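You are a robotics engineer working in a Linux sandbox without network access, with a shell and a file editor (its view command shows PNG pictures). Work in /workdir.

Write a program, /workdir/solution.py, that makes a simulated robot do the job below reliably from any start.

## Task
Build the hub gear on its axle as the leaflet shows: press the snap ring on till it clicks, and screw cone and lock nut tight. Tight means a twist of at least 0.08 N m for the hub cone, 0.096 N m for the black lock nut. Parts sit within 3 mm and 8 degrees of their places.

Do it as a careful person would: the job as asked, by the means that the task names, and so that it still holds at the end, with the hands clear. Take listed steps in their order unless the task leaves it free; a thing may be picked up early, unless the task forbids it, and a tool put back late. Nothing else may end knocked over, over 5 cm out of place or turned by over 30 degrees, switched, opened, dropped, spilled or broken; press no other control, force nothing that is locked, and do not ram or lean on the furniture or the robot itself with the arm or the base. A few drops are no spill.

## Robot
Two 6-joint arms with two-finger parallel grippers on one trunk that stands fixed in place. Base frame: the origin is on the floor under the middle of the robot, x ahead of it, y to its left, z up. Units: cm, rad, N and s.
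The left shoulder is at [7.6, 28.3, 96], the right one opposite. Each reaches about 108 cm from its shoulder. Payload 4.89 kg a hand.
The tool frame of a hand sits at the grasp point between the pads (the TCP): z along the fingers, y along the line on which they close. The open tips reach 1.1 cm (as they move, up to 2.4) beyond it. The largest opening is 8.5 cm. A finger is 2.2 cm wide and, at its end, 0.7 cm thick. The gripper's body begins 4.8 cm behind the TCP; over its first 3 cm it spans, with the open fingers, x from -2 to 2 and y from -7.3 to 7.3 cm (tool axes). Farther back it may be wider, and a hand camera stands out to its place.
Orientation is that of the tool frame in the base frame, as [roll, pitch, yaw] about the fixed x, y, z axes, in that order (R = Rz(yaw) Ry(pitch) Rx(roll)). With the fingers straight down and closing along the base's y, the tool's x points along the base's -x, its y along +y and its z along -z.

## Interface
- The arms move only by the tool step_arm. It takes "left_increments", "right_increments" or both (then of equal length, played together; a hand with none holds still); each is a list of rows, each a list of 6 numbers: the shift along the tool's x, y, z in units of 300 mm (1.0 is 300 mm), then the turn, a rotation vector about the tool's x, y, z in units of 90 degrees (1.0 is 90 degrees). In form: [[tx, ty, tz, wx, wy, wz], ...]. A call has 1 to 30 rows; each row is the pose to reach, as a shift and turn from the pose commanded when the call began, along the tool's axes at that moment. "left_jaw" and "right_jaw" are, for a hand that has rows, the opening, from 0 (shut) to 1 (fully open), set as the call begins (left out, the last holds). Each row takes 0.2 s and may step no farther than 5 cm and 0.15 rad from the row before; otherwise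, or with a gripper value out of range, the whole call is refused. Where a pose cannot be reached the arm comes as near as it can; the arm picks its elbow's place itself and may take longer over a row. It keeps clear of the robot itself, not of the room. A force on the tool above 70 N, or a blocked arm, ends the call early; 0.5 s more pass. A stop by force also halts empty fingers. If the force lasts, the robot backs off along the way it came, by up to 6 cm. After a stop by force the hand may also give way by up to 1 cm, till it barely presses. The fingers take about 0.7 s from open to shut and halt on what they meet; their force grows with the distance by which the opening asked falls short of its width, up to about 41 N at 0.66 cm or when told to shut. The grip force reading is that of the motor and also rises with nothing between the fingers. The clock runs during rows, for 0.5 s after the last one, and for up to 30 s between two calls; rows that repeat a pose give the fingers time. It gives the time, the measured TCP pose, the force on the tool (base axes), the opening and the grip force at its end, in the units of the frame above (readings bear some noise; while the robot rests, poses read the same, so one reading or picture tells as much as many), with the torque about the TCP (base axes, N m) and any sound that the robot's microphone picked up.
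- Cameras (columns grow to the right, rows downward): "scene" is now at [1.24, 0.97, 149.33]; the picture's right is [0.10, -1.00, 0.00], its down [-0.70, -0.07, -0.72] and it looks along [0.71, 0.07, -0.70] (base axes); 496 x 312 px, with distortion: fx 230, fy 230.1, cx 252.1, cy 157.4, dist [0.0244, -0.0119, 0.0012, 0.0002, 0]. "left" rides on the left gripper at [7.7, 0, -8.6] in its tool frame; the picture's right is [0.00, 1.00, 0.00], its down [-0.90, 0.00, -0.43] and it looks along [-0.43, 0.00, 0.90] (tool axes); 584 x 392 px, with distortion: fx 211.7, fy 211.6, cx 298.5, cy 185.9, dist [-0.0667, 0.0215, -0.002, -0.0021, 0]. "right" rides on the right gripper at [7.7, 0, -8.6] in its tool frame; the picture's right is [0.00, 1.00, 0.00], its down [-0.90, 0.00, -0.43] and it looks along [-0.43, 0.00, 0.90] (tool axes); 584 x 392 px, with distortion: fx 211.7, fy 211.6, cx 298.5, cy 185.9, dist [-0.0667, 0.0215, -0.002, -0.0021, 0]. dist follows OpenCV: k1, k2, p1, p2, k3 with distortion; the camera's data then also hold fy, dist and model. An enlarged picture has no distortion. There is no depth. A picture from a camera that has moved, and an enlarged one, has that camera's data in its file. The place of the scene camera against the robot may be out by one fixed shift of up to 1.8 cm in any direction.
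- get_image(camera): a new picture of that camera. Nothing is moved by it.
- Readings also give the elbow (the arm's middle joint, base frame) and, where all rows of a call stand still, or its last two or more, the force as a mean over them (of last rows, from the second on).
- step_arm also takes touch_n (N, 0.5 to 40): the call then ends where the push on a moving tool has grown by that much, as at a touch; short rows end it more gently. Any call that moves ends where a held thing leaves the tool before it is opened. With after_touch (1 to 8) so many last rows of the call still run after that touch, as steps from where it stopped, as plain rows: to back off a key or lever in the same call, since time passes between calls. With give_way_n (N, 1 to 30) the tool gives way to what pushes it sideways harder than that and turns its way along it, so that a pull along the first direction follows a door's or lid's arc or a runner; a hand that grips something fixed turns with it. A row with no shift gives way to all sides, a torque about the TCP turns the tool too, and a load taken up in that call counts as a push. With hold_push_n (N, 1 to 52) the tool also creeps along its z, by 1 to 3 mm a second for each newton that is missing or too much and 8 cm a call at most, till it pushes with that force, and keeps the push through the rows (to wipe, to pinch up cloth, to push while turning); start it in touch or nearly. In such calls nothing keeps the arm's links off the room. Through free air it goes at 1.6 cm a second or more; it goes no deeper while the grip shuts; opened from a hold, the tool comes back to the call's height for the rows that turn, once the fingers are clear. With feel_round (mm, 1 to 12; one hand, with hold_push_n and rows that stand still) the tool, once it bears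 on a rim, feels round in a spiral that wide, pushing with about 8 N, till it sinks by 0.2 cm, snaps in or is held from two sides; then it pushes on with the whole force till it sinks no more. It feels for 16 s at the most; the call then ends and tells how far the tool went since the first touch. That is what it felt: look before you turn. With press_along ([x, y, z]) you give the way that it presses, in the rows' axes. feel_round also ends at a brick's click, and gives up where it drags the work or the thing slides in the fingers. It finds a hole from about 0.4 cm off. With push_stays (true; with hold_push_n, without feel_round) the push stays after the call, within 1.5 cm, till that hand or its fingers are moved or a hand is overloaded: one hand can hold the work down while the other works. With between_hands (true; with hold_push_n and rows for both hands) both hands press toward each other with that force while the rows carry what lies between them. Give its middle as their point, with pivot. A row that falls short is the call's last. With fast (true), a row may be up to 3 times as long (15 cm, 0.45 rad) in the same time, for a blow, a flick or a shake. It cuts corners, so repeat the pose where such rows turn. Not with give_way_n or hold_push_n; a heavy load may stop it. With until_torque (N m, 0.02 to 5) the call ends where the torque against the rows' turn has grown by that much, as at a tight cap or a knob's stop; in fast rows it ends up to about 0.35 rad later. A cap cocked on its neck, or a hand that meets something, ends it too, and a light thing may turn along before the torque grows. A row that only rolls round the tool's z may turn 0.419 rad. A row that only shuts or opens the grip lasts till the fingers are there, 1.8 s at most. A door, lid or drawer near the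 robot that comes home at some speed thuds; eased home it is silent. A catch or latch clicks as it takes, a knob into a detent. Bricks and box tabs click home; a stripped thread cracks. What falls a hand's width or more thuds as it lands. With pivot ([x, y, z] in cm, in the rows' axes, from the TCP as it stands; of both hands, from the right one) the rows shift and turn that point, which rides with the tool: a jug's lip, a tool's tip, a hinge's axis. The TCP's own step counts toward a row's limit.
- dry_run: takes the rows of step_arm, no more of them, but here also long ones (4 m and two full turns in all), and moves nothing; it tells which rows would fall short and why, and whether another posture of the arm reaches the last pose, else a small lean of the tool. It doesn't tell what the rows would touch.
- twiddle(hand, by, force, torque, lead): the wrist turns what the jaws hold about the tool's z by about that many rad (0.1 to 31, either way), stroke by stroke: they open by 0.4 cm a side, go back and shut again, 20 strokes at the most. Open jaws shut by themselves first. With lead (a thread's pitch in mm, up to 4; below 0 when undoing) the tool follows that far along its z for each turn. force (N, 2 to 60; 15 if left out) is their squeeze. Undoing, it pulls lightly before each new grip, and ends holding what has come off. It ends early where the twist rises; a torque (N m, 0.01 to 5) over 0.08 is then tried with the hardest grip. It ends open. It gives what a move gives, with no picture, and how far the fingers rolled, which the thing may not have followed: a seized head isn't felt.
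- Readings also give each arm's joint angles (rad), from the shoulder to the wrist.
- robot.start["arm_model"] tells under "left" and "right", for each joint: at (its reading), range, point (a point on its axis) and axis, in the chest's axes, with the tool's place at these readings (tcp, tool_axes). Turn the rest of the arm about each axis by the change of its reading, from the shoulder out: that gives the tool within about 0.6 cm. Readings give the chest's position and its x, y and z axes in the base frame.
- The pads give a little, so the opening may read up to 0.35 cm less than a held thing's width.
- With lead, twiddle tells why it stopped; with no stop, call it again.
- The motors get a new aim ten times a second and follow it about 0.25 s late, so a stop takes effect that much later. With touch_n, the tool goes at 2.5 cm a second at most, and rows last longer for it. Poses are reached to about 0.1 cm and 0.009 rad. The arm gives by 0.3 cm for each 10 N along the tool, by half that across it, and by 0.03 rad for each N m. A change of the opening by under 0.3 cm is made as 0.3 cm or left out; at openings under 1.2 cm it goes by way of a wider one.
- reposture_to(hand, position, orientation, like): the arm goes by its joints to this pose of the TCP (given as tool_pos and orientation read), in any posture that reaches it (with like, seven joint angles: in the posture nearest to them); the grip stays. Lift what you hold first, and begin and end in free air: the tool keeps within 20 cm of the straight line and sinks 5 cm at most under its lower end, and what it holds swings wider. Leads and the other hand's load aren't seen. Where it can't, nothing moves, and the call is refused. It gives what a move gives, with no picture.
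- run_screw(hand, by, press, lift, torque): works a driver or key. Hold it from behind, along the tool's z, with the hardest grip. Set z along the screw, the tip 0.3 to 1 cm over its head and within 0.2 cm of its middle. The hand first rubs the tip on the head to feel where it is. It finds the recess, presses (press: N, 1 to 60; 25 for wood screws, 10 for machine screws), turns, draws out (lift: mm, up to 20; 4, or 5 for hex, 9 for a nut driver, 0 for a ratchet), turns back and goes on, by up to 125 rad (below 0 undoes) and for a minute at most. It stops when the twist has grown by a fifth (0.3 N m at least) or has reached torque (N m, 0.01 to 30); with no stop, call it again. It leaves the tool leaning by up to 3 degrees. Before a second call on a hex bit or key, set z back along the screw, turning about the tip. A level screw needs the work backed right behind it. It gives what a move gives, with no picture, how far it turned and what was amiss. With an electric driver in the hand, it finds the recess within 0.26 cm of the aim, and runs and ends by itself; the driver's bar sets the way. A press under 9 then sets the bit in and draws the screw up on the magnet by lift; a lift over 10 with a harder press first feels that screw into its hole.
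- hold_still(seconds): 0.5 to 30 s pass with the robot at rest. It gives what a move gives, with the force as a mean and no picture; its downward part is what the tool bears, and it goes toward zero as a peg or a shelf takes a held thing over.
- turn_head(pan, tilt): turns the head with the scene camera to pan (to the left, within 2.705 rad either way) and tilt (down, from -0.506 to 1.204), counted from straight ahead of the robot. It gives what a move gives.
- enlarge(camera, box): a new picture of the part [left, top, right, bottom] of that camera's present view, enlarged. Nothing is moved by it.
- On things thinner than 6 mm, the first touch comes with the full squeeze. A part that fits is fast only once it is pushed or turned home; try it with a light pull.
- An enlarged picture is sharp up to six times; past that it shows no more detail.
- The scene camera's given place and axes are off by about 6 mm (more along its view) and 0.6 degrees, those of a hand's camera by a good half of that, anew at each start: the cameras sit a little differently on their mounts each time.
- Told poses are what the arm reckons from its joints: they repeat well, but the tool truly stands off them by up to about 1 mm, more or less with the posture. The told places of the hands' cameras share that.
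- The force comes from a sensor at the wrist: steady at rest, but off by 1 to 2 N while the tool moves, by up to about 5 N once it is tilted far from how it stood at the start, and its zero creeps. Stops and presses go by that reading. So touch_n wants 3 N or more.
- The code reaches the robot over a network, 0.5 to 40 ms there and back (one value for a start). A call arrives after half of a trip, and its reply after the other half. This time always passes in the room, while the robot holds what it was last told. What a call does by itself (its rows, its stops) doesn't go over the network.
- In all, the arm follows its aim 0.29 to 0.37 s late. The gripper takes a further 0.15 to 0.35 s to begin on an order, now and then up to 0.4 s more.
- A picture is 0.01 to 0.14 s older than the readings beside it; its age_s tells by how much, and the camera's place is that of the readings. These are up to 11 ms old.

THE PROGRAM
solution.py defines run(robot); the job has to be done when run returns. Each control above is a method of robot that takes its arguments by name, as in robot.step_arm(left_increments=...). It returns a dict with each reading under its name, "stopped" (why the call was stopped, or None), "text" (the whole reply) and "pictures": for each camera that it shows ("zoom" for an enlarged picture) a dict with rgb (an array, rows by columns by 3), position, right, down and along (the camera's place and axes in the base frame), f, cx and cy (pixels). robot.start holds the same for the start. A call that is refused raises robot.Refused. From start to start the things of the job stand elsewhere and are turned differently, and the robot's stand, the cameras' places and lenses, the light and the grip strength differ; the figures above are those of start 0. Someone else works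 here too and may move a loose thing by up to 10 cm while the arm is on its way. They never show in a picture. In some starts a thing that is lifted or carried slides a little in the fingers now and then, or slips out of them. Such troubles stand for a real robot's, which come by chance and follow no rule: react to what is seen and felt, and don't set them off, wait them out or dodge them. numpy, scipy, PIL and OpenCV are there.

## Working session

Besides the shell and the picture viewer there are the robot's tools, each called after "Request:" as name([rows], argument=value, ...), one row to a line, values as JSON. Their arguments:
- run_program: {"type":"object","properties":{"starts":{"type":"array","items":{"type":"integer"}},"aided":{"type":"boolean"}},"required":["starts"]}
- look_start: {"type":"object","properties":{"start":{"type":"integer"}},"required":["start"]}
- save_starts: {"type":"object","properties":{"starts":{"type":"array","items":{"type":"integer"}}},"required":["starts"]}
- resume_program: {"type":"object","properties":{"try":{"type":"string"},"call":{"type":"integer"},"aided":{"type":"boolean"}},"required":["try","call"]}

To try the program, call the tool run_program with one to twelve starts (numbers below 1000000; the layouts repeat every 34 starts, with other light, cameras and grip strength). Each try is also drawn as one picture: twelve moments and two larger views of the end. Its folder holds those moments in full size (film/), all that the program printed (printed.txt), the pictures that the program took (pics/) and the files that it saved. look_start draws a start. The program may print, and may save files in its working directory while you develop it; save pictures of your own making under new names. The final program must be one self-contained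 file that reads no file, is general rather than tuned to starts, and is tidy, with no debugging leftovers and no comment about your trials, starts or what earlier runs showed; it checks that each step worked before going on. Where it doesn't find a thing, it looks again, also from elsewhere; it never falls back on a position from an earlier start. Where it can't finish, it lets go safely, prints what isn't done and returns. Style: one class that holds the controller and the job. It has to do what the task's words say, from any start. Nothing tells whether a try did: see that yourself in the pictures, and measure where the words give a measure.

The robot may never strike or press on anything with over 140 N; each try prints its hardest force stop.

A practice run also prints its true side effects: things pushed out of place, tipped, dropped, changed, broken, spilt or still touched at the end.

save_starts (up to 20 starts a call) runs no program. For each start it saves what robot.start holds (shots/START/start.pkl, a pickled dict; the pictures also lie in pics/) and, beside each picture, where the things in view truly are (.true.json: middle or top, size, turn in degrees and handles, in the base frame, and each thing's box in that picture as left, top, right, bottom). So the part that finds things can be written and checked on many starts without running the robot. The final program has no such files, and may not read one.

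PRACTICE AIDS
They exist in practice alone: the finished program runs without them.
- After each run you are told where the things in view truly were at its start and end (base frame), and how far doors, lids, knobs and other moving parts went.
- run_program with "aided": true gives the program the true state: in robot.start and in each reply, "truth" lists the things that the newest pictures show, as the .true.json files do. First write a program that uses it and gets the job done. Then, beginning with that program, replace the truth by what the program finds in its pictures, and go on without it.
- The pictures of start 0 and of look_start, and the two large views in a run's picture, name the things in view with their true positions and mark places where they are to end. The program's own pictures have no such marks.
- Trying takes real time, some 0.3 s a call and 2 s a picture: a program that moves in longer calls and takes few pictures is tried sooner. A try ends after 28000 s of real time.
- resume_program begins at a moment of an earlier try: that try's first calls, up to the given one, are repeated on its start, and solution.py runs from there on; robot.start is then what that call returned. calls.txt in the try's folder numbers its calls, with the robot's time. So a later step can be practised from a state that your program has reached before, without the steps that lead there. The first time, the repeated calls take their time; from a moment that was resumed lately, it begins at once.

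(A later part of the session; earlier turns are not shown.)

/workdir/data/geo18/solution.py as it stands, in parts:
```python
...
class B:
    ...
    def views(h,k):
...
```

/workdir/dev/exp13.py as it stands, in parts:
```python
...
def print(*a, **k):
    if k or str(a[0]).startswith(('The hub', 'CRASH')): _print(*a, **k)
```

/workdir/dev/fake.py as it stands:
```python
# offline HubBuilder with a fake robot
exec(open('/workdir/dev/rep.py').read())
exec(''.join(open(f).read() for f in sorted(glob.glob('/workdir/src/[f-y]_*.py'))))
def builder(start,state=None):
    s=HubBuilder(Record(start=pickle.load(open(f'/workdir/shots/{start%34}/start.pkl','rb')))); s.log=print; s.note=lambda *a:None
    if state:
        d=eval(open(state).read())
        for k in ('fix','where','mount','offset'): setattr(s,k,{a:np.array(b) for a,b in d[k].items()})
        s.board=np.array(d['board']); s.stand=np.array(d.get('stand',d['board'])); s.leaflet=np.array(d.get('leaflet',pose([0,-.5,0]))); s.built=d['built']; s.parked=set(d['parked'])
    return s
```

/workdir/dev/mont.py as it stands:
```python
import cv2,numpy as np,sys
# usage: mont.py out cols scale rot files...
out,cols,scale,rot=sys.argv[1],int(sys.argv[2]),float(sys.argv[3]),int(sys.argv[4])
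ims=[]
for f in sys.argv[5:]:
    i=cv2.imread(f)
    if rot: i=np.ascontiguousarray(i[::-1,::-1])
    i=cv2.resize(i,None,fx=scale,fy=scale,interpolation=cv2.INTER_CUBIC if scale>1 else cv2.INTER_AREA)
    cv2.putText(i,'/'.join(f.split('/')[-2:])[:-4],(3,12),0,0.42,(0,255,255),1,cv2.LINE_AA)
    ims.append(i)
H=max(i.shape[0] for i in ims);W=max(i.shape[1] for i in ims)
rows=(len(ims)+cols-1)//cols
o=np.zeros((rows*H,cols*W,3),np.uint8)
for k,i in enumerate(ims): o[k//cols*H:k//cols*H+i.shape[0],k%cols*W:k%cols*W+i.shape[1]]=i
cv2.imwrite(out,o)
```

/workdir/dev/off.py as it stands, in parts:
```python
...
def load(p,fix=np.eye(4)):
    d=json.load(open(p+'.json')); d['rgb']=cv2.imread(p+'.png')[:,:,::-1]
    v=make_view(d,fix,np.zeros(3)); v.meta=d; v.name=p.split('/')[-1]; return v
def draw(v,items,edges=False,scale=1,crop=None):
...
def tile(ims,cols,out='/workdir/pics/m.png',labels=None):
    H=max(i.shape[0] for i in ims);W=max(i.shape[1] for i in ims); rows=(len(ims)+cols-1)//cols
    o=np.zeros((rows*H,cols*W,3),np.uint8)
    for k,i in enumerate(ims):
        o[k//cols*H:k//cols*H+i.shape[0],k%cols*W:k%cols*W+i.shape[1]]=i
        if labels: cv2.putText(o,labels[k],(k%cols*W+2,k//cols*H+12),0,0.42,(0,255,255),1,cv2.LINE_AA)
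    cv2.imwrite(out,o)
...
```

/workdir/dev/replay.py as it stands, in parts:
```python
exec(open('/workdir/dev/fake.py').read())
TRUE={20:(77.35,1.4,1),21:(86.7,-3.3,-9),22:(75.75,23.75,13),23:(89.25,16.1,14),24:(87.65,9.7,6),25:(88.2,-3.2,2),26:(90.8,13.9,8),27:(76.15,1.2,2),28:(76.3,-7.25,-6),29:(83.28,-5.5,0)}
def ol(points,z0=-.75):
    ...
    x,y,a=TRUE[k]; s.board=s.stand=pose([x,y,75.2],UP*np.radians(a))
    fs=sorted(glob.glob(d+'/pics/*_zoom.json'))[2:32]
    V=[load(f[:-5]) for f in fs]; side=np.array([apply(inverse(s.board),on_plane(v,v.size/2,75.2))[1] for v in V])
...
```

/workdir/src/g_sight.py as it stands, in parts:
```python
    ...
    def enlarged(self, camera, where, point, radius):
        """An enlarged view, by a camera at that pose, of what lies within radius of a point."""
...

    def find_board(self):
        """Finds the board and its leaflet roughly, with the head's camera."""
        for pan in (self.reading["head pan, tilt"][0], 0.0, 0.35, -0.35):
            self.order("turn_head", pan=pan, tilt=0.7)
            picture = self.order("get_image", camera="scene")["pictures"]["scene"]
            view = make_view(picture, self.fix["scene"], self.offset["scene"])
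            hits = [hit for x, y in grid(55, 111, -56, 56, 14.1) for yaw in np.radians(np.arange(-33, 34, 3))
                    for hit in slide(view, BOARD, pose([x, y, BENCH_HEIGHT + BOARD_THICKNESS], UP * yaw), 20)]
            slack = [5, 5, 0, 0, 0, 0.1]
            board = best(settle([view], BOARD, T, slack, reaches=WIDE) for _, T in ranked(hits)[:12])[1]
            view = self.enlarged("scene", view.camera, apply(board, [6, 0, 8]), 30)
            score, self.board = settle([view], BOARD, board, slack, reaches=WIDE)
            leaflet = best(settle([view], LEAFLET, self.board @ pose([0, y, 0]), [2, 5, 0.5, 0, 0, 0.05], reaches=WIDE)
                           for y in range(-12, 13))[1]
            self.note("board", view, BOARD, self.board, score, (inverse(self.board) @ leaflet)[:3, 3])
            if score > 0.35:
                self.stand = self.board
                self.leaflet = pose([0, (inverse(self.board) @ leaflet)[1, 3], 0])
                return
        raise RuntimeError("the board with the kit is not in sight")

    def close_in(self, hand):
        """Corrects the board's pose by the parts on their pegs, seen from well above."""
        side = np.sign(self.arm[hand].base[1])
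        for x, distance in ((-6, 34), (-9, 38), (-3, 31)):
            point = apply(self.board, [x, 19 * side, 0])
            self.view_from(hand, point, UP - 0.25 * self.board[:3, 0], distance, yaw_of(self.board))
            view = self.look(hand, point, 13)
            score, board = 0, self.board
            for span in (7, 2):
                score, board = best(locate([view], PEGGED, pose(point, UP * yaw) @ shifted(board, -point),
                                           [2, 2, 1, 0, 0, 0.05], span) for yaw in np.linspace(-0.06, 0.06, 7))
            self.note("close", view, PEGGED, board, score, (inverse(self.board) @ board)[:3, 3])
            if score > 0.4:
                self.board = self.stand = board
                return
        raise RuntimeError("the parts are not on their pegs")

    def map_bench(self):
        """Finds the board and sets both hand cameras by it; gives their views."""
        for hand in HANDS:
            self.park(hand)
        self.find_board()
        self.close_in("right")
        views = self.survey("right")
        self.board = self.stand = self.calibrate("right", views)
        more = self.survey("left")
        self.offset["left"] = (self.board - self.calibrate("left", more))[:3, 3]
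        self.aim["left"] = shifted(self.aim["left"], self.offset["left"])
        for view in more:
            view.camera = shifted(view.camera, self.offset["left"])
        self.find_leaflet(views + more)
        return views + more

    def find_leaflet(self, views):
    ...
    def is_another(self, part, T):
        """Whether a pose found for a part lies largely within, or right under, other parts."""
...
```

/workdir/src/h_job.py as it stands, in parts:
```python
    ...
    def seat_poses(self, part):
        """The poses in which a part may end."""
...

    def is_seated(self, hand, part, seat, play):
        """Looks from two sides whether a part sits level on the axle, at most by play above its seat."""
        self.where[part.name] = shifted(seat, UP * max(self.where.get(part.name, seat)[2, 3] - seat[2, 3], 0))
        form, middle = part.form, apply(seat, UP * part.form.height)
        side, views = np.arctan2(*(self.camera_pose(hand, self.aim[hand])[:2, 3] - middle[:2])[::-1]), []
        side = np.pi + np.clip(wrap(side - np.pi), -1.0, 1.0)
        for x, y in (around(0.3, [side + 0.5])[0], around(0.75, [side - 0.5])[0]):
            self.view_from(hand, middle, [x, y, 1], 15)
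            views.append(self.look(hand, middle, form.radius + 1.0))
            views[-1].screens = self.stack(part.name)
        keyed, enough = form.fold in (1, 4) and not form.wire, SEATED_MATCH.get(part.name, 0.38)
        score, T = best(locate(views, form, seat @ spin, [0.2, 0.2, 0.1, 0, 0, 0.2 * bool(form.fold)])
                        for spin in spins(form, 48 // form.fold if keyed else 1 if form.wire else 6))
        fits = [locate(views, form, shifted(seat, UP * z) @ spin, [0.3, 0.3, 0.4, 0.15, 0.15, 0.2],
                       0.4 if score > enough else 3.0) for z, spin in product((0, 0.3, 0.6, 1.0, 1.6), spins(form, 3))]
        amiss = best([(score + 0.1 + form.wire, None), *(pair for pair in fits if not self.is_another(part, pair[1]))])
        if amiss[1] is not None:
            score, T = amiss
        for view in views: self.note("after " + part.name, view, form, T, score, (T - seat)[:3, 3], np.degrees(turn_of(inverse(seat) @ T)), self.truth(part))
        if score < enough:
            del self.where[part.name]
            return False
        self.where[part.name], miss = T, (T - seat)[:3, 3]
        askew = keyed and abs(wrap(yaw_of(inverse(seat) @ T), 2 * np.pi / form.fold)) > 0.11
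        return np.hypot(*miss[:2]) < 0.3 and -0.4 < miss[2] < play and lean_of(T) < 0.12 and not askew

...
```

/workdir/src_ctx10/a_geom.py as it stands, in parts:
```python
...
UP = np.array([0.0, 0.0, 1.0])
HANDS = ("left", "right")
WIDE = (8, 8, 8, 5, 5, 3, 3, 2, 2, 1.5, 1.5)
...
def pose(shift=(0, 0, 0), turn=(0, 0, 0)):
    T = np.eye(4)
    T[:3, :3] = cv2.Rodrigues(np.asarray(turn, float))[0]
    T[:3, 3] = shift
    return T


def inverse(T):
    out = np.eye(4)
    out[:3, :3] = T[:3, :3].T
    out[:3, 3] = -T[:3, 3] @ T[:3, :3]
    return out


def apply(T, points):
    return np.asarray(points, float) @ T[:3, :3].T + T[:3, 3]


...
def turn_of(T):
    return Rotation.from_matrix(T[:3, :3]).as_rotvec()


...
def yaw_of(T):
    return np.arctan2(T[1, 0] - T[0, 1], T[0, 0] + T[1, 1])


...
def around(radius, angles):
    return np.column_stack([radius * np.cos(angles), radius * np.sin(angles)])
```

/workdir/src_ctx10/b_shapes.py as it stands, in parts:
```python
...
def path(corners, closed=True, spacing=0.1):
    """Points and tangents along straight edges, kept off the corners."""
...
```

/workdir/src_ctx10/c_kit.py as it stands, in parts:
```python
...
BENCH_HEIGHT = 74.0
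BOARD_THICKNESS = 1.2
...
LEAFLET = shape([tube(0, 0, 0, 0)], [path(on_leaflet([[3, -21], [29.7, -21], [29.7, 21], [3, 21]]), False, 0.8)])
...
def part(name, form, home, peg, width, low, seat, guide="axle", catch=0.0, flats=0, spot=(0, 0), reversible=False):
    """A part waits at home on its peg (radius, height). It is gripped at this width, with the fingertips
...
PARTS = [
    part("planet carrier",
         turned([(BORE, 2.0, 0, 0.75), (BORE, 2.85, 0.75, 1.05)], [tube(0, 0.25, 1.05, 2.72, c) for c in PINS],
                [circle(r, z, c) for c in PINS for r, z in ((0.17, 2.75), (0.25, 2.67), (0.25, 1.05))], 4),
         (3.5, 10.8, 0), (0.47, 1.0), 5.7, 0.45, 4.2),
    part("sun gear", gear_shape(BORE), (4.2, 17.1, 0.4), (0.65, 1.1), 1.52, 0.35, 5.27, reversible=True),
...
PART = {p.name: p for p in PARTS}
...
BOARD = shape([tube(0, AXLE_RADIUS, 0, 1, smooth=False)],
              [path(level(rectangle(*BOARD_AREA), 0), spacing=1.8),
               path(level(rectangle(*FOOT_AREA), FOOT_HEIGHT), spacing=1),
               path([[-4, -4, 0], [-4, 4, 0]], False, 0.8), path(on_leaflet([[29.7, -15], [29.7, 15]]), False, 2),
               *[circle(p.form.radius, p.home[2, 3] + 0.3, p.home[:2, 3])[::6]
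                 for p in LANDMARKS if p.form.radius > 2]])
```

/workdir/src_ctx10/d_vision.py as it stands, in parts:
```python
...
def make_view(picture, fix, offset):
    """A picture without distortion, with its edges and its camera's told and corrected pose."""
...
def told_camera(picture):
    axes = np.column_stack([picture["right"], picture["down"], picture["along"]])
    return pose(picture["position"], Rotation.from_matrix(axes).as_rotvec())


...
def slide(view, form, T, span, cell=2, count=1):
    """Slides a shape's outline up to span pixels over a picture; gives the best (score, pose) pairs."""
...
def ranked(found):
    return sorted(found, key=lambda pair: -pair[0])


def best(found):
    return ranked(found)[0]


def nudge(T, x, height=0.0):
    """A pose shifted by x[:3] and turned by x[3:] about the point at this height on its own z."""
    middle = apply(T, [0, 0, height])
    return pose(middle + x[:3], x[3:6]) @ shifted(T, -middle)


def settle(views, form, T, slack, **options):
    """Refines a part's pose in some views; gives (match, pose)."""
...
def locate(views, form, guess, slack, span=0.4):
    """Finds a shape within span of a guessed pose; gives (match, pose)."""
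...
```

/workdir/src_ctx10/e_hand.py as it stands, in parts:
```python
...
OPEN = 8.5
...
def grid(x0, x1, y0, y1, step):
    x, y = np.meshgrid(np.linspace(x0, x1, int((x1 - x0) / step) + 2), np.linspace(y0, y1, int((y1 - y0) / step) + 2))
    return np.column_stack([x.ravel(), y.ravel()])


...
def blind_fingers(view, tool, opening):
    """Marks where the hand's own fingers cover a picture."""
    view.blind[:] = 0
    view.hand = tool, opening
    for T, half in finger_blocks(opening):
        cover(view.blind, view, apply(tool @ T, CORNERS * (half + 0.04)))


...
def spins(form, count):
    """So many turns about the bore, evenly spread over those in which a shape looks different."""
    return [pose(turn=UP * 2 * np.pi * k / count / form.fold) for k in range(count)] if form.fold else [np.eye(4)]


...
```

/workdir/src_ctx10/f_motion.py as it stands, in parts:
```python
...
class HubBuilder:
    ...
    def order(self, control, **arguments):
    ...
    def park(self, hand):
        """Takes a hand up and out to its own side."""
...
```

View /workdir/pics/m.png

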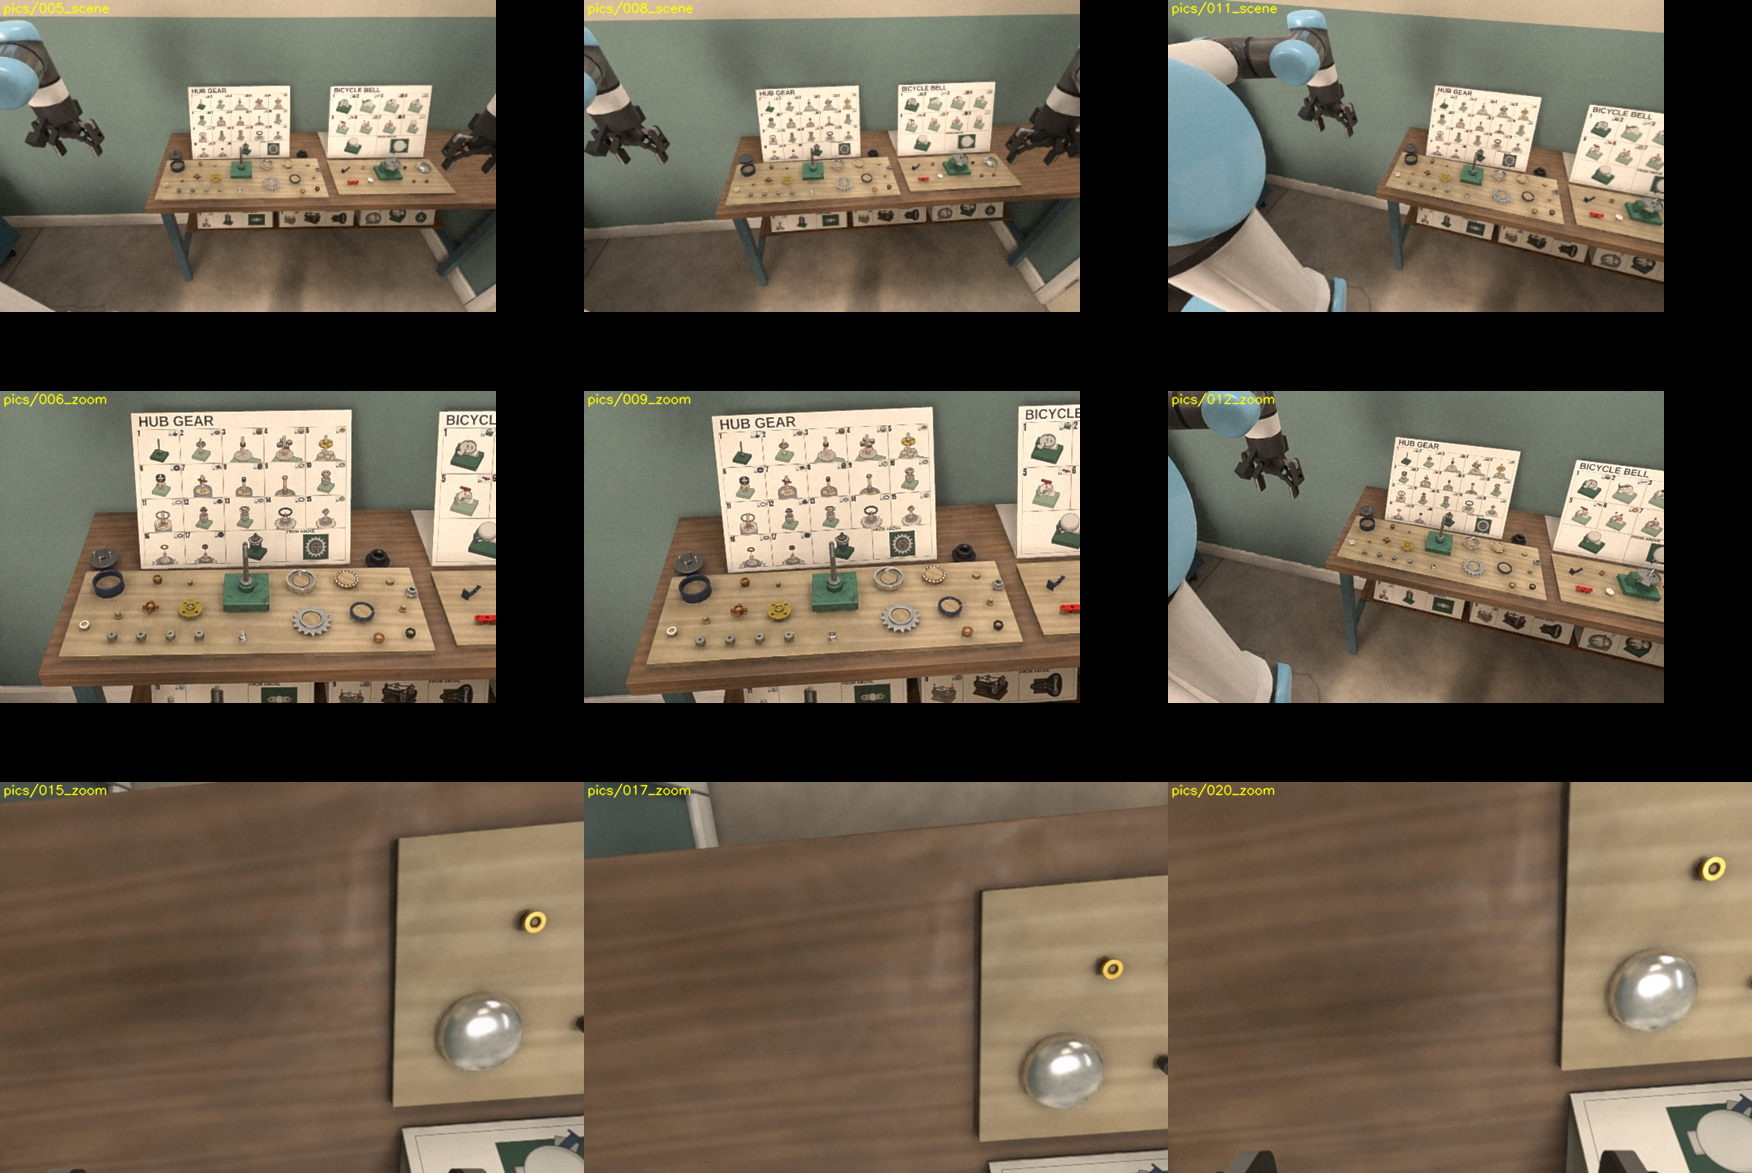

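```bash
cd /workdir && grep -n "^WIDE" src/*.py; cat > dev/boards.py <<'E'
exec(open('/workdir/dev/fake.py').read())
runs=sys.argv[1:]
for d in runs:
    sc=[f for f in sorted(glob.glob(d+'/pics/0[01]?_scene.json')) if '000_' not in f]
    for f in sc:
        n=int(os.path.basename(f)[:3]); v=load(f[:-5]); z=load(f'{d}/pics/{n+1:03d}_zoom')
        hits=[hit for x,y in grid(55,111,-56,56,14.1) for yaw in np.radians(np.arange(-33,34,3)) for hit in slide(v,BOARD,pose([x,y,75.2],UP*yaw),20)]
        s3=[5,5,0,0,0,.1]; s6=[5,5,2,.02,.02,.1]
        R=ranked(hits)
        a,b=best(settle([v],BOARD,T,s3,reaches=WIDE) for _,T in R[:12])
        a6,b6=best(settle([v],BOARD,T,s6,reaches=WIDE) for _,T in R[:12])
        far=[T for _,T in R if np.linalg.norm((T-b6)[:3,3])>12][:8]
        w6=best(settle([v],BOARD,T,s6,reaches=WIDE) for T in far)[0]
        z3,B3=settle([z],BOARD,b,s3,reaches=WIDE); z6,B6=settle([z],BOARD,b6,s6,reaches=WIDE)
        print(d[5:],n,'wide %.2f/%.2f wrong %.2f zoom %.2f/%.2f'%(a,a6,w6,z3,z6),B3[:2,3].round(1),B6[:3,3].round(1),np.degrees(turn_of(B6)).round(1),flush=True)
E
(python3 dev/boards.py runs/030_start* > /tmp/a.txt 2>&1 & python3 dev/boards.py runs/027_start* runs/026_start10* > /tmp/b.txt 2>&1; wait); cat /tmp/a.txt /tmp/b.txt
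```

```text
src/a_geom.py:19:WIDE = (8, 8, 8, 5, 5, 3, 3, 2, 2, 1.5, 1.5)
030_start138 5 wide 0.81/0.81 wrong 0.44 zoom 0.73/0.72 [82.5  9.1] [82.8  9.1 75.2] [ 0.1 -1.5  9. ]
030_start142 5 wide 0.73/0.78 wrong 0.42 zoom 0.53/0.78 [91.7 15.1] [91.2 15.2 76. ] [-0.3 -1.6  5.4]
030_start144 5 wide 0.81/0.82 wrong 0.45 zoom 0.58/0.73 [ 83.4 -15.4] [ 84.1 -15.9  74.7] [-0.  -1.2 -7.6]
030_start150 5 wide 0.85/0.86 wrong 0.46 zoom 0.62/0.69 [92.2 13.2] [93.1 13.1 74.8] [ 0.2 -1.6  6. ]
030_start155 5 wide 0.52/0.76 wrong 0.40 zoom 0.34/0.78 [79.6  9.2] [77.7  9.4 77.6] [ 0.1 -0.9  4.6]
030_start155 8 wide 0.51/0.75 wrong 0.42 zoom 0.35/0.74 [79.6  9.2] [77.7  9.3 77.6] [-0.  -1.   4.6]
030_start155 11 wide 0.60/0.75 wrong 0.60 zoom 0.58/0.70 [ 85.6 -59.1] [77.5  9.5 77.3] [ 0.3 -0.5  4.5]
030_start159 5 wide 0.81/0.84 wrong 0.38 zoom 0.59/0.66 [87. 17.] [87.3 16.7 75.1] [ 0.4 -1.7 12.5]
030_start161 5 wide 0.86/0.85 wrong 0.46 zoom 0.74/0.71 [85.7 -2. ] [86.3 -2.2 74.9] [ 0.4 -1.2  2.3]
030_start165 5 wide 0.83/0.84 wrong 0.49 zoom 0.68/0.68 [85.6 -6.5] [85.6 -6.7 74.9] [-0.2 -1.7 -0.3]
030_start30 5 wide 0.79/0.85 wrong 0.40 zoom 0.55/0.78 [ 86.5 -17.4] [ 85.9 -16.9  76.4] [ -0.3  -1.9 -12.9]
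030_start31 5 wide 0.76/0.78 wrong 0.43 zoom 0.54/0.65 [78.3 15.3] [79.1 15.5 74.5] [-0.1 -1.6  3.8]
030_start32 5 wide 0.73/0.77 wrong 0.41 zoom 0.44/0.72 [82.9 15.7] [84.2 15.8 74.1] [-0.  -0.8 10.5]
030_start33 5 wide 0.86/0.85 wrong 0.43 zoom 0.73/0.71 [ 87.9 -23.7] [ 88.  -23.7  75.4] [  0.1  -1.  -12.5]
027_start20 5 wide 0.80/0.80 wrong 0.41 zoom 0.74/0.75 [78.5  1.9] [78.5  1.9 75.2] [ 0.1 -0.2  0.3]
027_start21 5 wide 0.82/0.82 wrong 0.41 zoom 0.68/0.70 [85.3 -4.6] [85.9 -4.8 74.7] [-0.4 -0.9 -9.1]
027_start22 5 wide 0.72/0.83 wrong 0.34 zoom 0.59/0.77 [75.5 25.7] [74.4 25.8 76.3] [ 0.4 -0.5 13.5]
027_start23 5 wide 0.59/0.80 wrong 0.35 zoom 0.46/0.63 [89.  18.5] [87.3 17.7 76.9] [ 0.6 -2.  13. ]
027_start24 5 wide 0.83/0.83 wrong 0.45 zoom 0.60/0.75 [84.4  9.2] [85.2  9.  74.5] [ 0.1 -0.4  5.2]
027_start25 5 wide 0.85/0.85 wrong 0.45 zoom 0.73/0.69 [87.4 -2.5] [87.5 -2.5 75.5] [-0.1 -1.5  0.9]
027_start26 5 wide 0.82/0.82 wrong 0.48 zoom 0.78/0.78 [91.6 14.8] [91.8 14.9 75.3] [ 0.  -1.3  7.4]
027_start27 5 wide 0.77/0.81 wrong 0.46 zoom 0.66/0.69 [75.4  2.7] [75.3  2.7 75.4] [ 0.2 -0.1  1.6]
027_start28 5 wide 0.72/0.78 wrong 0.43 zoom 0.65/0.73 [78.4 -5.6] [77.9 -5.3 75.8] [ 0.3  0.  -6.1]
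027_start29 5 wide 0.79/0.79 wrong 0.51 zoom 0.64/0.66 [82.8 -6.4] [82.4 -6.5 75.5] [-0.1 -1.5 -0.9]
026_start104 5 wide 0.80/0.84 wrong 0.41 zoom 0.58/0.75 [81.4 11.6] [80.9 11.6 76. ] [ 0.2 -1.4  8.7]
026_start105 5 wide 0.74/0.83 wrong 0.45 zoom 0.55/0.74 [88.4  7.3] [87.4  7.6 76.6] [ 0.3 -1.6  4.8]
026_start107 5 wide 0.83/0.83 wrong 0.46 zoom 0.57/0.73 [78.9 17.2] [78.9 17.2 75. ] [-0.2 -2.3  6.2]
026_start109 5 wide 0.68/0.80 wrong 0.38 zoom 0.66/0.64 [ 85.  -19.7] [ 83.9 -19.4  75.8] [  0.4  -1.6 -12.9]
```

```bash
cd /workdir && ls runs/030_start33/pics/*_zoom.png | wc -l; python3 - <<'E'
exec(open('/workdir/dev/off.py').read())
fs=sorted(glob.glob('runs/030_start33/pics/*_zoom.json'),key=lambda f:int(os.path.basename(f).split('_')[0]))
o=[]
for f in fs:
    d=json.load(open(f)); n=int(os.path.basename(f).split('_')[0])
    if 400<n<620:
        c=told_camera(d); p=apply(inverse(c),[88.9,-23.5,85.5]); uv=d['f']*p[:2]/p[2]+[d['cx'],d['cy']]
        o.append('%d%s'%(n,'*' if np.linalg.norm(uv-[292,196])<150 else ''))
print(' '.join(o))
E
```

```text
560
403 409 411 412* 418* 420* 422 428 431 432* 438* 440* 442 448 453* 456* 458 460 462 464 466 468 470 472 474 476 478 480 482 485* 487 489 491 493 497 505 507 508* 515* 517* 521* 523* 526* 528* 530 533 535 537 539 541 543 546 548 550 552 554* 556 558 560 562 564 566 569 571 573 575 577 579 581 583 585 587 589 591* 593 595 597 599 604 606 608 612 614 616* 619
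```

```bash
cd /workdir && P=runs/030_start33/pics; python3 dev/mont.py pics/m.png 4 0.75 0 $(for n in 456 458 485 508 515 517 521 523 526 528 530 533; do echo $P/${n}_zoom.png; done); sed -n '405,490p' runs/030_start33/calls.txt | awk '{printf "%s:%s ", $1, substr($4,1,4)}'
```

```text
405:step 406:step 407:step 408:step 409:enla 410:step 411:enla 412:step 413:enla 414:step 415:enla 416:step 417:enla 418:step 419:enla 420:step 421:enla 422:step 423:enla 424:step 425:enla 426:step 427:enla 428:step 429:enla 430:step 431:enla 432:step 433:enla 434:step 435:enla 436:step 437:enla 438:step 439:enla 440:step 441:enla 442:step 443:enla 444:step 445:enla 446:step 447:enla 448:step 449:step 450:enla 451:step 452:step 453:step 454:step 455:step 456:step 457:step 458:enla 459:step 460:enla 461:enla 462:step 463:step 464:step 465:step 466:step 467:step 468:enla 469:step 470:enla 471:step 472:step 473:step 474:enla 475:step 476:enla 477:step 478:enla 479:step 480:enla 481:step 482:enla 483:step 484:step 485:enla 486:step 487:enla 488:step 489:enla 490:step 
```

View /workdir/pics/m.png

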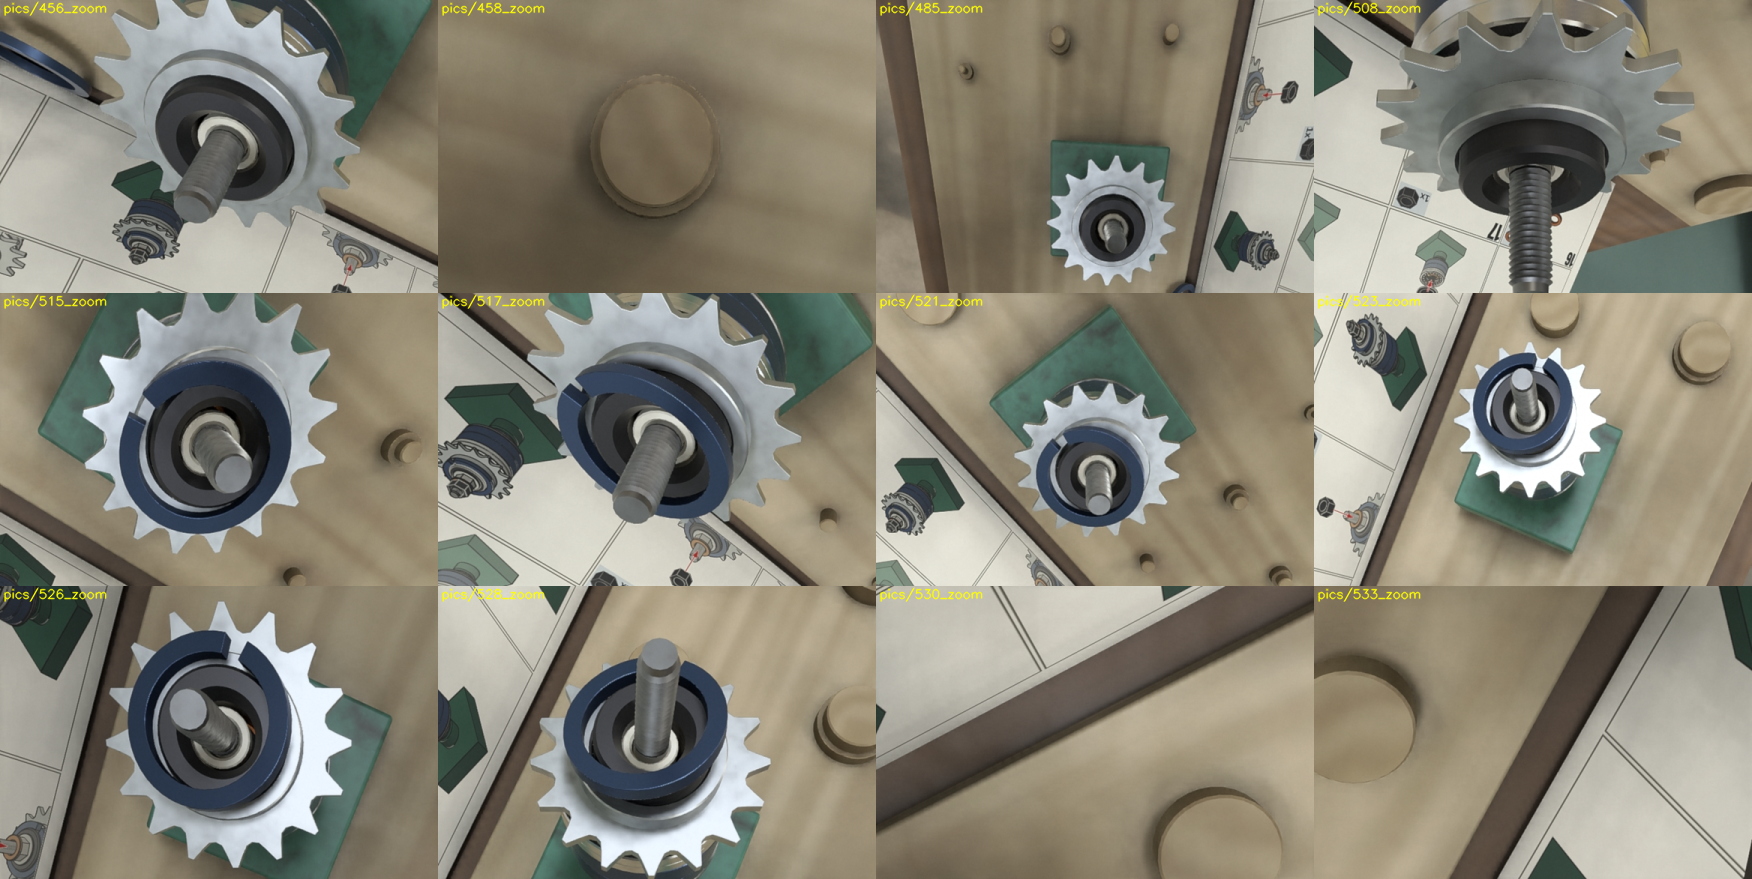

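```bash
cd /workdir && sed -i 's/29:(83.28,-5.5,0)}/29:(83.28,-5.5,0),33:(88.85,-23.42,-13),150:(92.8,13.4,6),165:(83.3,-5.55,0),30:(86.3,-15.3,-13),31:(80.45,15.27,5),32:(84.85,15.7,11)}/; s#d=f./workdir/runs/027_start{k}.; s=builder(k)#d=f"/workdir/runs/0{27 if k<30 else 30}_start{k}"; s=builder(k if k%34<30 else 0)#' dev/replay.py && sed -i "s#fs=sorted(glob.glob(d+'/pics/\*_zoom.json'))\[2:32\]#fs=sorted(glob.glob(d+'/pics/0??_zoom.json'))[2:32]#" dev/replay.py && (python3 dev/replay.py 33 30 31 & python3 dev/replay.py 150 165 32; wait); P=runs/030_start33/pics; python3 dev/mont.py pics/m.png 3 0.9 0 $(for n in 489 491 493 497 505 507; do echo $P/${n}_zoom.png; done)
```

```text
150 [92.75 13.38 75.18] [ 0.57 -0.69] 0.002 {'planet carrier': [3.0, 11.0], 'gear ring': [11.0, 23.0], 'ball ring': [-12.0, -0.0], 'driver': [11.0, -29.0], 'hub cone': [18.0, 24.0], 'clutch spring': [13.0, 30.0]}
33 [ 88.84 -23.51  75.16] [ 0.1  -0.37] -0.001 {'planet carrier': [4.0, 11.0], 'gear ring': [-12.0, -0.0], 'ball ring': [3.0, -10.0], 'driver': [3.0, -28.0], 'hub cone': [12.0, -31.0], 'clutch spring': [-5.0, 33.0]}
165 [83.38 -5.64 75.2 ] [ 0.06 -0.41] -0.002 {'planet carrier': [3.0, 11.0], 'gear ring': [11.0, 26.0], 'ball ring': [-10.0, 1.0], 'driver': [4.0, -32.0], 'hub cone': [12.0, -28.0], 'clutch spring': [5.0, 29.0]}
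30 [ 86.27 -15.33  75.2 ] [ 0.07 -0.39] -0.002 {'planet carrier': [4.0, 11.0], 'gear ring': [11.0, 31.0], 'ball ring': [3.0, -10.0], 'driver': [3.0, -28.0], 'hub cone': [12.0, -26.0], 'clutch spring': [3.0, 30.0]}
32 [84.83 15.72 75.18] [ 0.08 -0.4 ] -0.001 {'planet carrier': [3.0, 11.0], 'gear ring': [11.0, 29.0], 'ball ring': [-11.0, -1.0], 'driver': [9.0, -32.0], 'hub cone': [9.0, -25.0], 'clutch spring': [-3.0, 31.0]}
31 [80.48 15.29 75.22] [ 0.64 -0.9 ] -0.01 {'planet carrier': [4.0, 11.0], 'gear ring': [3.0, 26.0], 'ball ring': [3.0, -10.0], 'driver': [10.0, -31.0], 'hub cone': [-0.0, -26.0]}
```

View /workdir/pics/m.png

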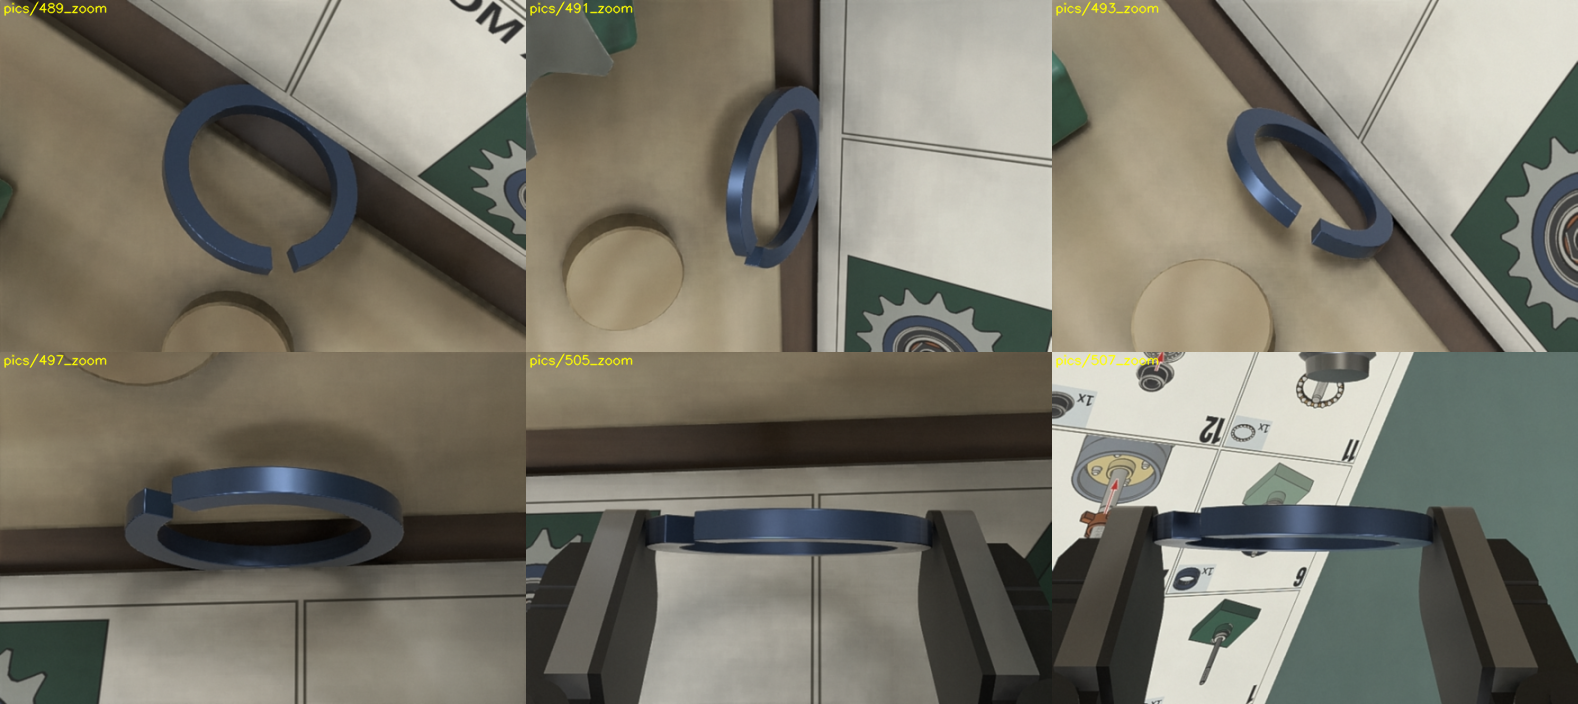

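```bash
cd /workdir && cat > dev/s33.py <<'E'
exec(open('/workdir/dev/fake.py').read())
s=builder(0,'data/state33.txt'); s.truth=lambda p:''; p=PART['snap ring']; s.built=[]
for q in PARTS[:PARTS.index(p)]: s.where[q.name]=s.seat_poses(q)[0]; s.built.append(q.name)
ims=[]; s.view_from=lambda *a:None
for pair in ((515,517),(526,528),(453,456)):
  for k in (0,6,12):
    V=[load(f'runs/030_start33/pics/{n}_zoom',s.fix['right']) for n in pair]; it=iter(V)
    for v in V: blind_fingers(v,v.told@inverse(s.mount['right']),OPEN)
    s.look=lambda *a: next(it)
    def note(name,view,form,T,score,*m):
        if k==0: ims.append(draw(view,[(form,T)],crop=400))
        if view is V[0]: print(pair,k,'%.2f'%score,m[0].round(2),m[1].round(0),end=' ')
    s.note=note; s.where.pop(p.name,None); t0=time.time()
    print(s.is_seated('right',p,s.seat_poses(p)[k],.28),p.name in s.where,'%.1fs'%(time.time()-t0))
tile(ims,4)
E
python3 dev/s33.py
```

```text
(515, 517) 0 0.55 [ 0.25 -0.17  0.24] [1. 2. 0.] False False 7.7sTraceback (most recent call last):
  File "/workdir/dev/s33.py", line 14, in <module>
    print(s.is_seated('right',p,s.seat_poses(p)[k],.28),p.name in s.where,'%.1fs'%(time.time()-t0))
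                                ~~~~~~~~~~~~~~~^^^
IndexError: list index out of range
```

View /workdir/pics/m.png

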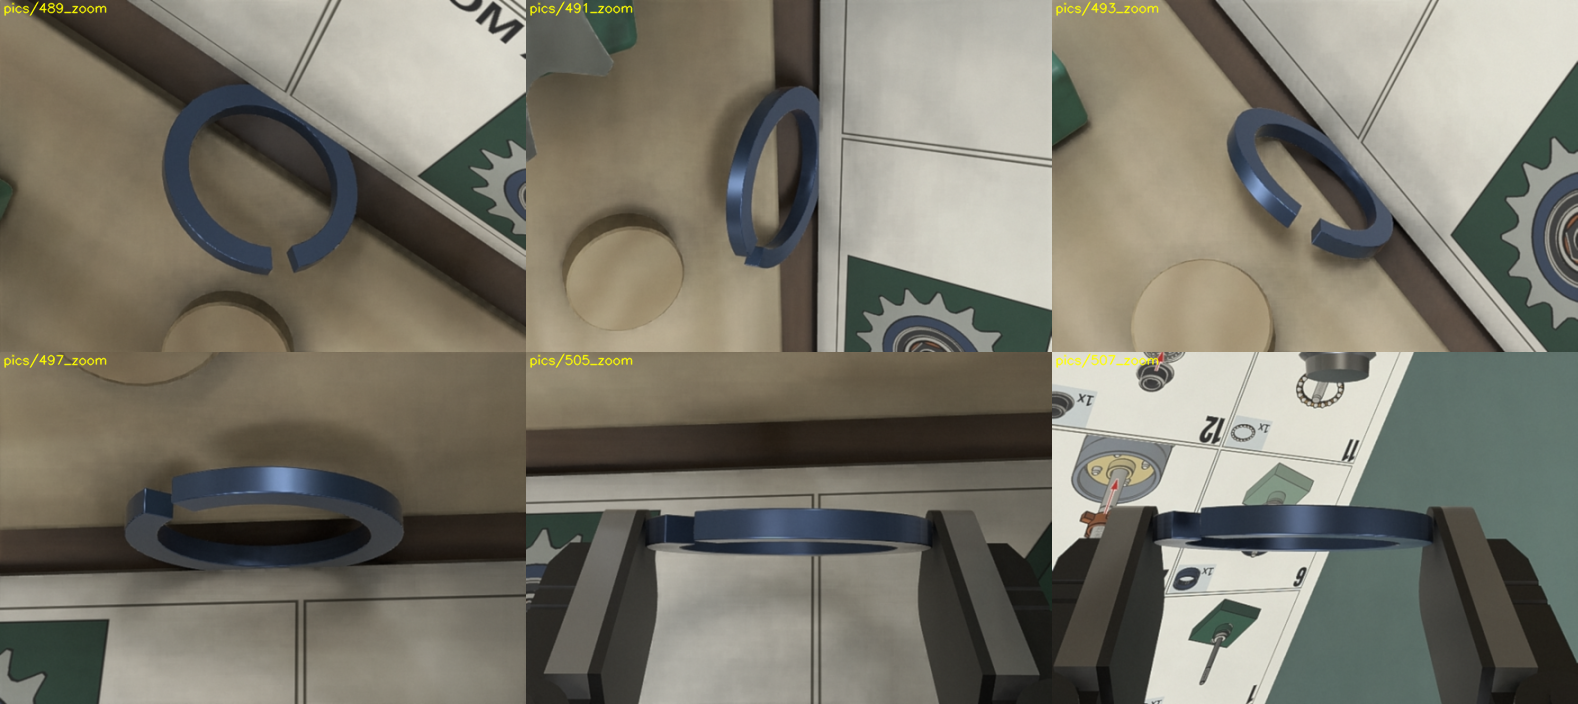

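```bash
cd /workdir && python3 - <<'E'
s=open('src/h_job.py').read()
s=s.replace('''    def is_seated(self, hand''','''    def lying_aslant(self, views, part, seat):
        """The best (match, pose) for a part that has caught on something and leans over its seat."""
        form, slack = part.form, [0.3, 0.3, 0.4, 0.15, 0.15, 0.2]
        tilts = np.vstack([around(tilt, np.arange(count) * 2 * np.pi / count) for tilt, count in ((0.2, 8), (0.45, 12))])
        fits = [locate(views, form, nudge(seat, [0, 0, z, x, y, 0]), slack, 1.5)
                for (x, y), z in product(tilts, (0.3, 0.9, 1.6))]
        fits = [settle(views, form, T @ spin, slack, reaches=WIDE)
                for (_, T), spin in product(ranked(fits)[:4], spins(form, max(24 // max(form.fold, 1), 3)))]
        return best([(0.0, seat), *(pair for pair in fits if not self.is_another(part, pair[1]))])

    def is_seated(self, hand''')
s=s.replace('''            score, T = amiss
        for view in views: self.note("after''','''            score, T = amiss
        if amiss[1] is not None or score < enough:
            aslant = self.lying_aslant(views, part, seat)
            self.log("aslant", score, aslant[0])
            if aslant[0] > max(score + 0.05, 0.55):
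                score, T = aslant
        for view in views: self.note("after''')
open('src/h_job.py','w').write(s)

s=open('src/g_sight.py').read()
a=s.index("    def find_board(self):"); b=s.index("    def close_in")
s=s[:a]+'''    def find_board(self, pan, tilt):
        """Finds the board and its leaflet roughly, with the head's camera, whose own height may be well off."""
        self.order("turn_head", pan=pan, tilt=tilt)
        picture = self.order("get_image", camera="scene")["pictures"]["scene"]
        view = make_view(picture, self.fix["scene"], self.offset["scene"])
        height, slack = BENCH_HEIGHT + BOARD_THICKNESS, [5, 5, 2, 0.02, 0.02, 0.1]
        hits = [hit for x, y in grid(55, 111, -56, 56, 14.1) for yaw in np.radians(np.arange(-33, 34, 3))
                for z in (-1.6, 0, 1.6) for hit in slide(view, BOARD, pose([x, y, height + z], UP * yaw), 20)]
        rough, board = best(settle([view], BOARD, T, slack, reaches=WIDE) for _, T in ranked(hits)[:30])
        view = self.enlarged("scene", view.camera, apply(board, [6, 0, 8]), 30)
        fine, board = settle([view], BOARD, board, slack, reaches=WIDE)
        leaflet = best(settle([view], LEAFLET, board @ pose([0, y, 0]), [2, 5, 0.5, 0, 0, 0.05], reaches=WIDE)
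                       for y in range(-12, 13))[1]
        self.log("board", rough, fine, board[:3, 3], np.degrees(yaw_of(board)), (inverse(board) @ leaflet)[:3, 3])
        if rough + fine < 1.1:
            raise RuntimeError("the board with the kit is not in sight")
        self.board = self.stand = pose([*board[:2, 3], height], UP * yaw_of(board))
        self.leaflet = pose([0, (inverse(board) @ leaflet)[1, 3], 0])

'''+s[b:]
s=s.replace('''    def map_bench(self):
        """Finds the board and sets both hand cameras by it; gives their views."""
        for hand in HANDS:
            self.park(hand)
        self.find_board()
        self.close_in("right")
''','''    def map_bench(self):
        """Finds the board, with the head turned another way each time that it goes wrong; gives views of it."""
        for pan, tilt in ((self.reading["head pan, tilt"][0], 0.7), (0.1, 0.6), (-0.1, 0.8), (0.35, 0.7), (-0.35, 0.7)):
            for hand in HANDS:
                self.park(hand)
            try:
                self.find_board(pan, tilt)
                return self.set_cameras()
            except (RuntimeError, ValueError) as trouble:
                print(f"board: {trouble}")
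        raise RuntimeError("the kit is not to be found")

    def set_cameras(self):
        """Finds the board exactly and sets both hand cameras by it; gives their views."""
        self.close_in("right")
''')
open('src/g_sight.py','w').write(s)
E
sed -i 's/for k in (0,6,12)/for k in (0,)/' dev/s33.py
cat > dev/boards.py <<'E'
exec(open('/workdir/dev/fake.py').read())
def pic(p):
    d=json.load(open(p+'.json')); d['rgb']=cv2.imread(p+'.png')[:,:,::-1]; return d
for d in sys.argv[1:]:
    for f in [f for f in sorted(glob.glob(d+'/pics/0[01]?_scene.json')) if '000_' not in f]:
        n=int(os.path.basename(f)[:3]); s=builder(0)
        s.order=lambda c,**a: dict(pictures=dict(scene=pic(f[:-5]),zoom=pic(f'{d}/pics/{n+1:03d}_zoom')))
        s.log=lambda *a: print(d[5:],n,*[np.round(x,2) if not isinstance(x,str) else '' for x in a],flush=True)
        s.find_board(0,0)
E
(python3 dev/boards.py runs/030_start* runs/027_start* > /tmp/a.txt 2>&1 & python3 dev/s33.py > /tmp/b.txt 2>&1; wait); cat /tmp/a.txt /tmp/b.txt
```

```text
030_start138 5  0.81 0.72 [82.84  9.14 75.17] 8.97 [ 0.19 -0.36 -0.04]
030_start142 5  0.78 0.78 [91.21 15.22 75.98] 5.41 [ 0.06 -0.37  0.04]
030_start144 5  0.82 0.73 [ 84.11 -15.88  74.68] -7.59 [ 0.07 -0.48  0.03]
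030_start150 5  0.86 0.69 [93.12 13.05 74.86] 6.06 [ 0.8   3.57 -0.36]
030_start155 5  0.76 0.77 [77.66  9.38 77.59] 4.5 [0.44 0.04 0.63]
030_start155 8  0.75 0.74 [77.69  9.35 77.6 ] 4.56 [0.42 0.02 0.62]
030_start155 11  0.76 0.7 [77.55  9.44 77.3 ] 4.64 [0.47 0.13 0.78]
030_start159 5  0.84 0.67 [87.44 16.7  74.98] 12.73 [ 1.39  2.98 -0.52]
030_start161 5  0.85 0.71 [86.3  -2.16 74.95] 2.32 [ 0.19 -1.32  0.01]
030_start165 5  0.84 0.68 [85.62 -6.72 74.93] -0.35 [ 0.5  -0.37 -0.21]
030_start30 5  0.86 0.79 [ 85.89 -16.92  76.35] -12.95 [ 0.27 -0.46 -0.09]
030_start31 5  0.79 0.66 [79.12 15.52 74.49] 3.59 [ 1.26 -1.62 -0.56]
030_start32 5  0.77 0.72 [84.18 15.79 74.07] 10.5 [ 0.1  -0.32 -0.  ]
030_start33 5  0.85 0.71 [ 87.97 -23.72  75.42] -12.51 [ 0.07 -0.42  0.04]
027_start20 5  0.8 0.75 [78.5   1.89 75.24] 0.34 [ 0.73 -0.22  0.57]
027_start21 5  0.82 0.71 [85.82 -4.74 74.77] -9.1 [ 0.28 -0.59 -0.12]
027_start22 5  0.84 0.76 [74.42 25.83 76.35] 13.42 [ 1.11 -4.5   0.29]
027_start23 5  0.8 0.64 [87.34 17.69 76.78] 13.08 [ 1.2   2.75 -0.27]
027_start24 5  0.84 0.75 [85.22  8.96 74.51] 5.23 [ 0.51 -0.55 -0.19]
027_start25 5  0.85 0.69 [87.5  -2.48 75.52] 0.84 [ 0.6  -1.02 -0.26]
027_start26 5  0.82 0.79 [91.86 14.84 75.3 ] 7.63 [ 0.28 -0.48 -0.07]
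027_start27 5  0.81 0.69 [75.26  2.68 75.34] 1.7 [ 0.47 -1.14  0.54]
027_start28 5  0.78 0.72 [77.9  -5.28 75.82] -6.11 [ 0.02 -0.29  0.62]
027_start29 5  0.79 0.66 [82.43 -6.53 75.55] -0.94 [ 0.73 -0.26 -0.32]
aslant 0.5483447725987189 0.9018091686224807
(515, 517) 0 0.90 [ 0.22 -0.17  0.29] [ 3. 11. -1.] False True 20.0s
aslant 0.5322499881740327 0.8936027162045606
(526, 528) 0 0.89 [ 0.22 -0.19  0.26] [ 3. 11. -1.] False True 20.3s
aslant 0.35797722870445026 0.3535232437510879
(453, 456) 0 0.36 [-0.01 -0.02 -0.02] [ 0.  0. 90.] False False 19.6s
```

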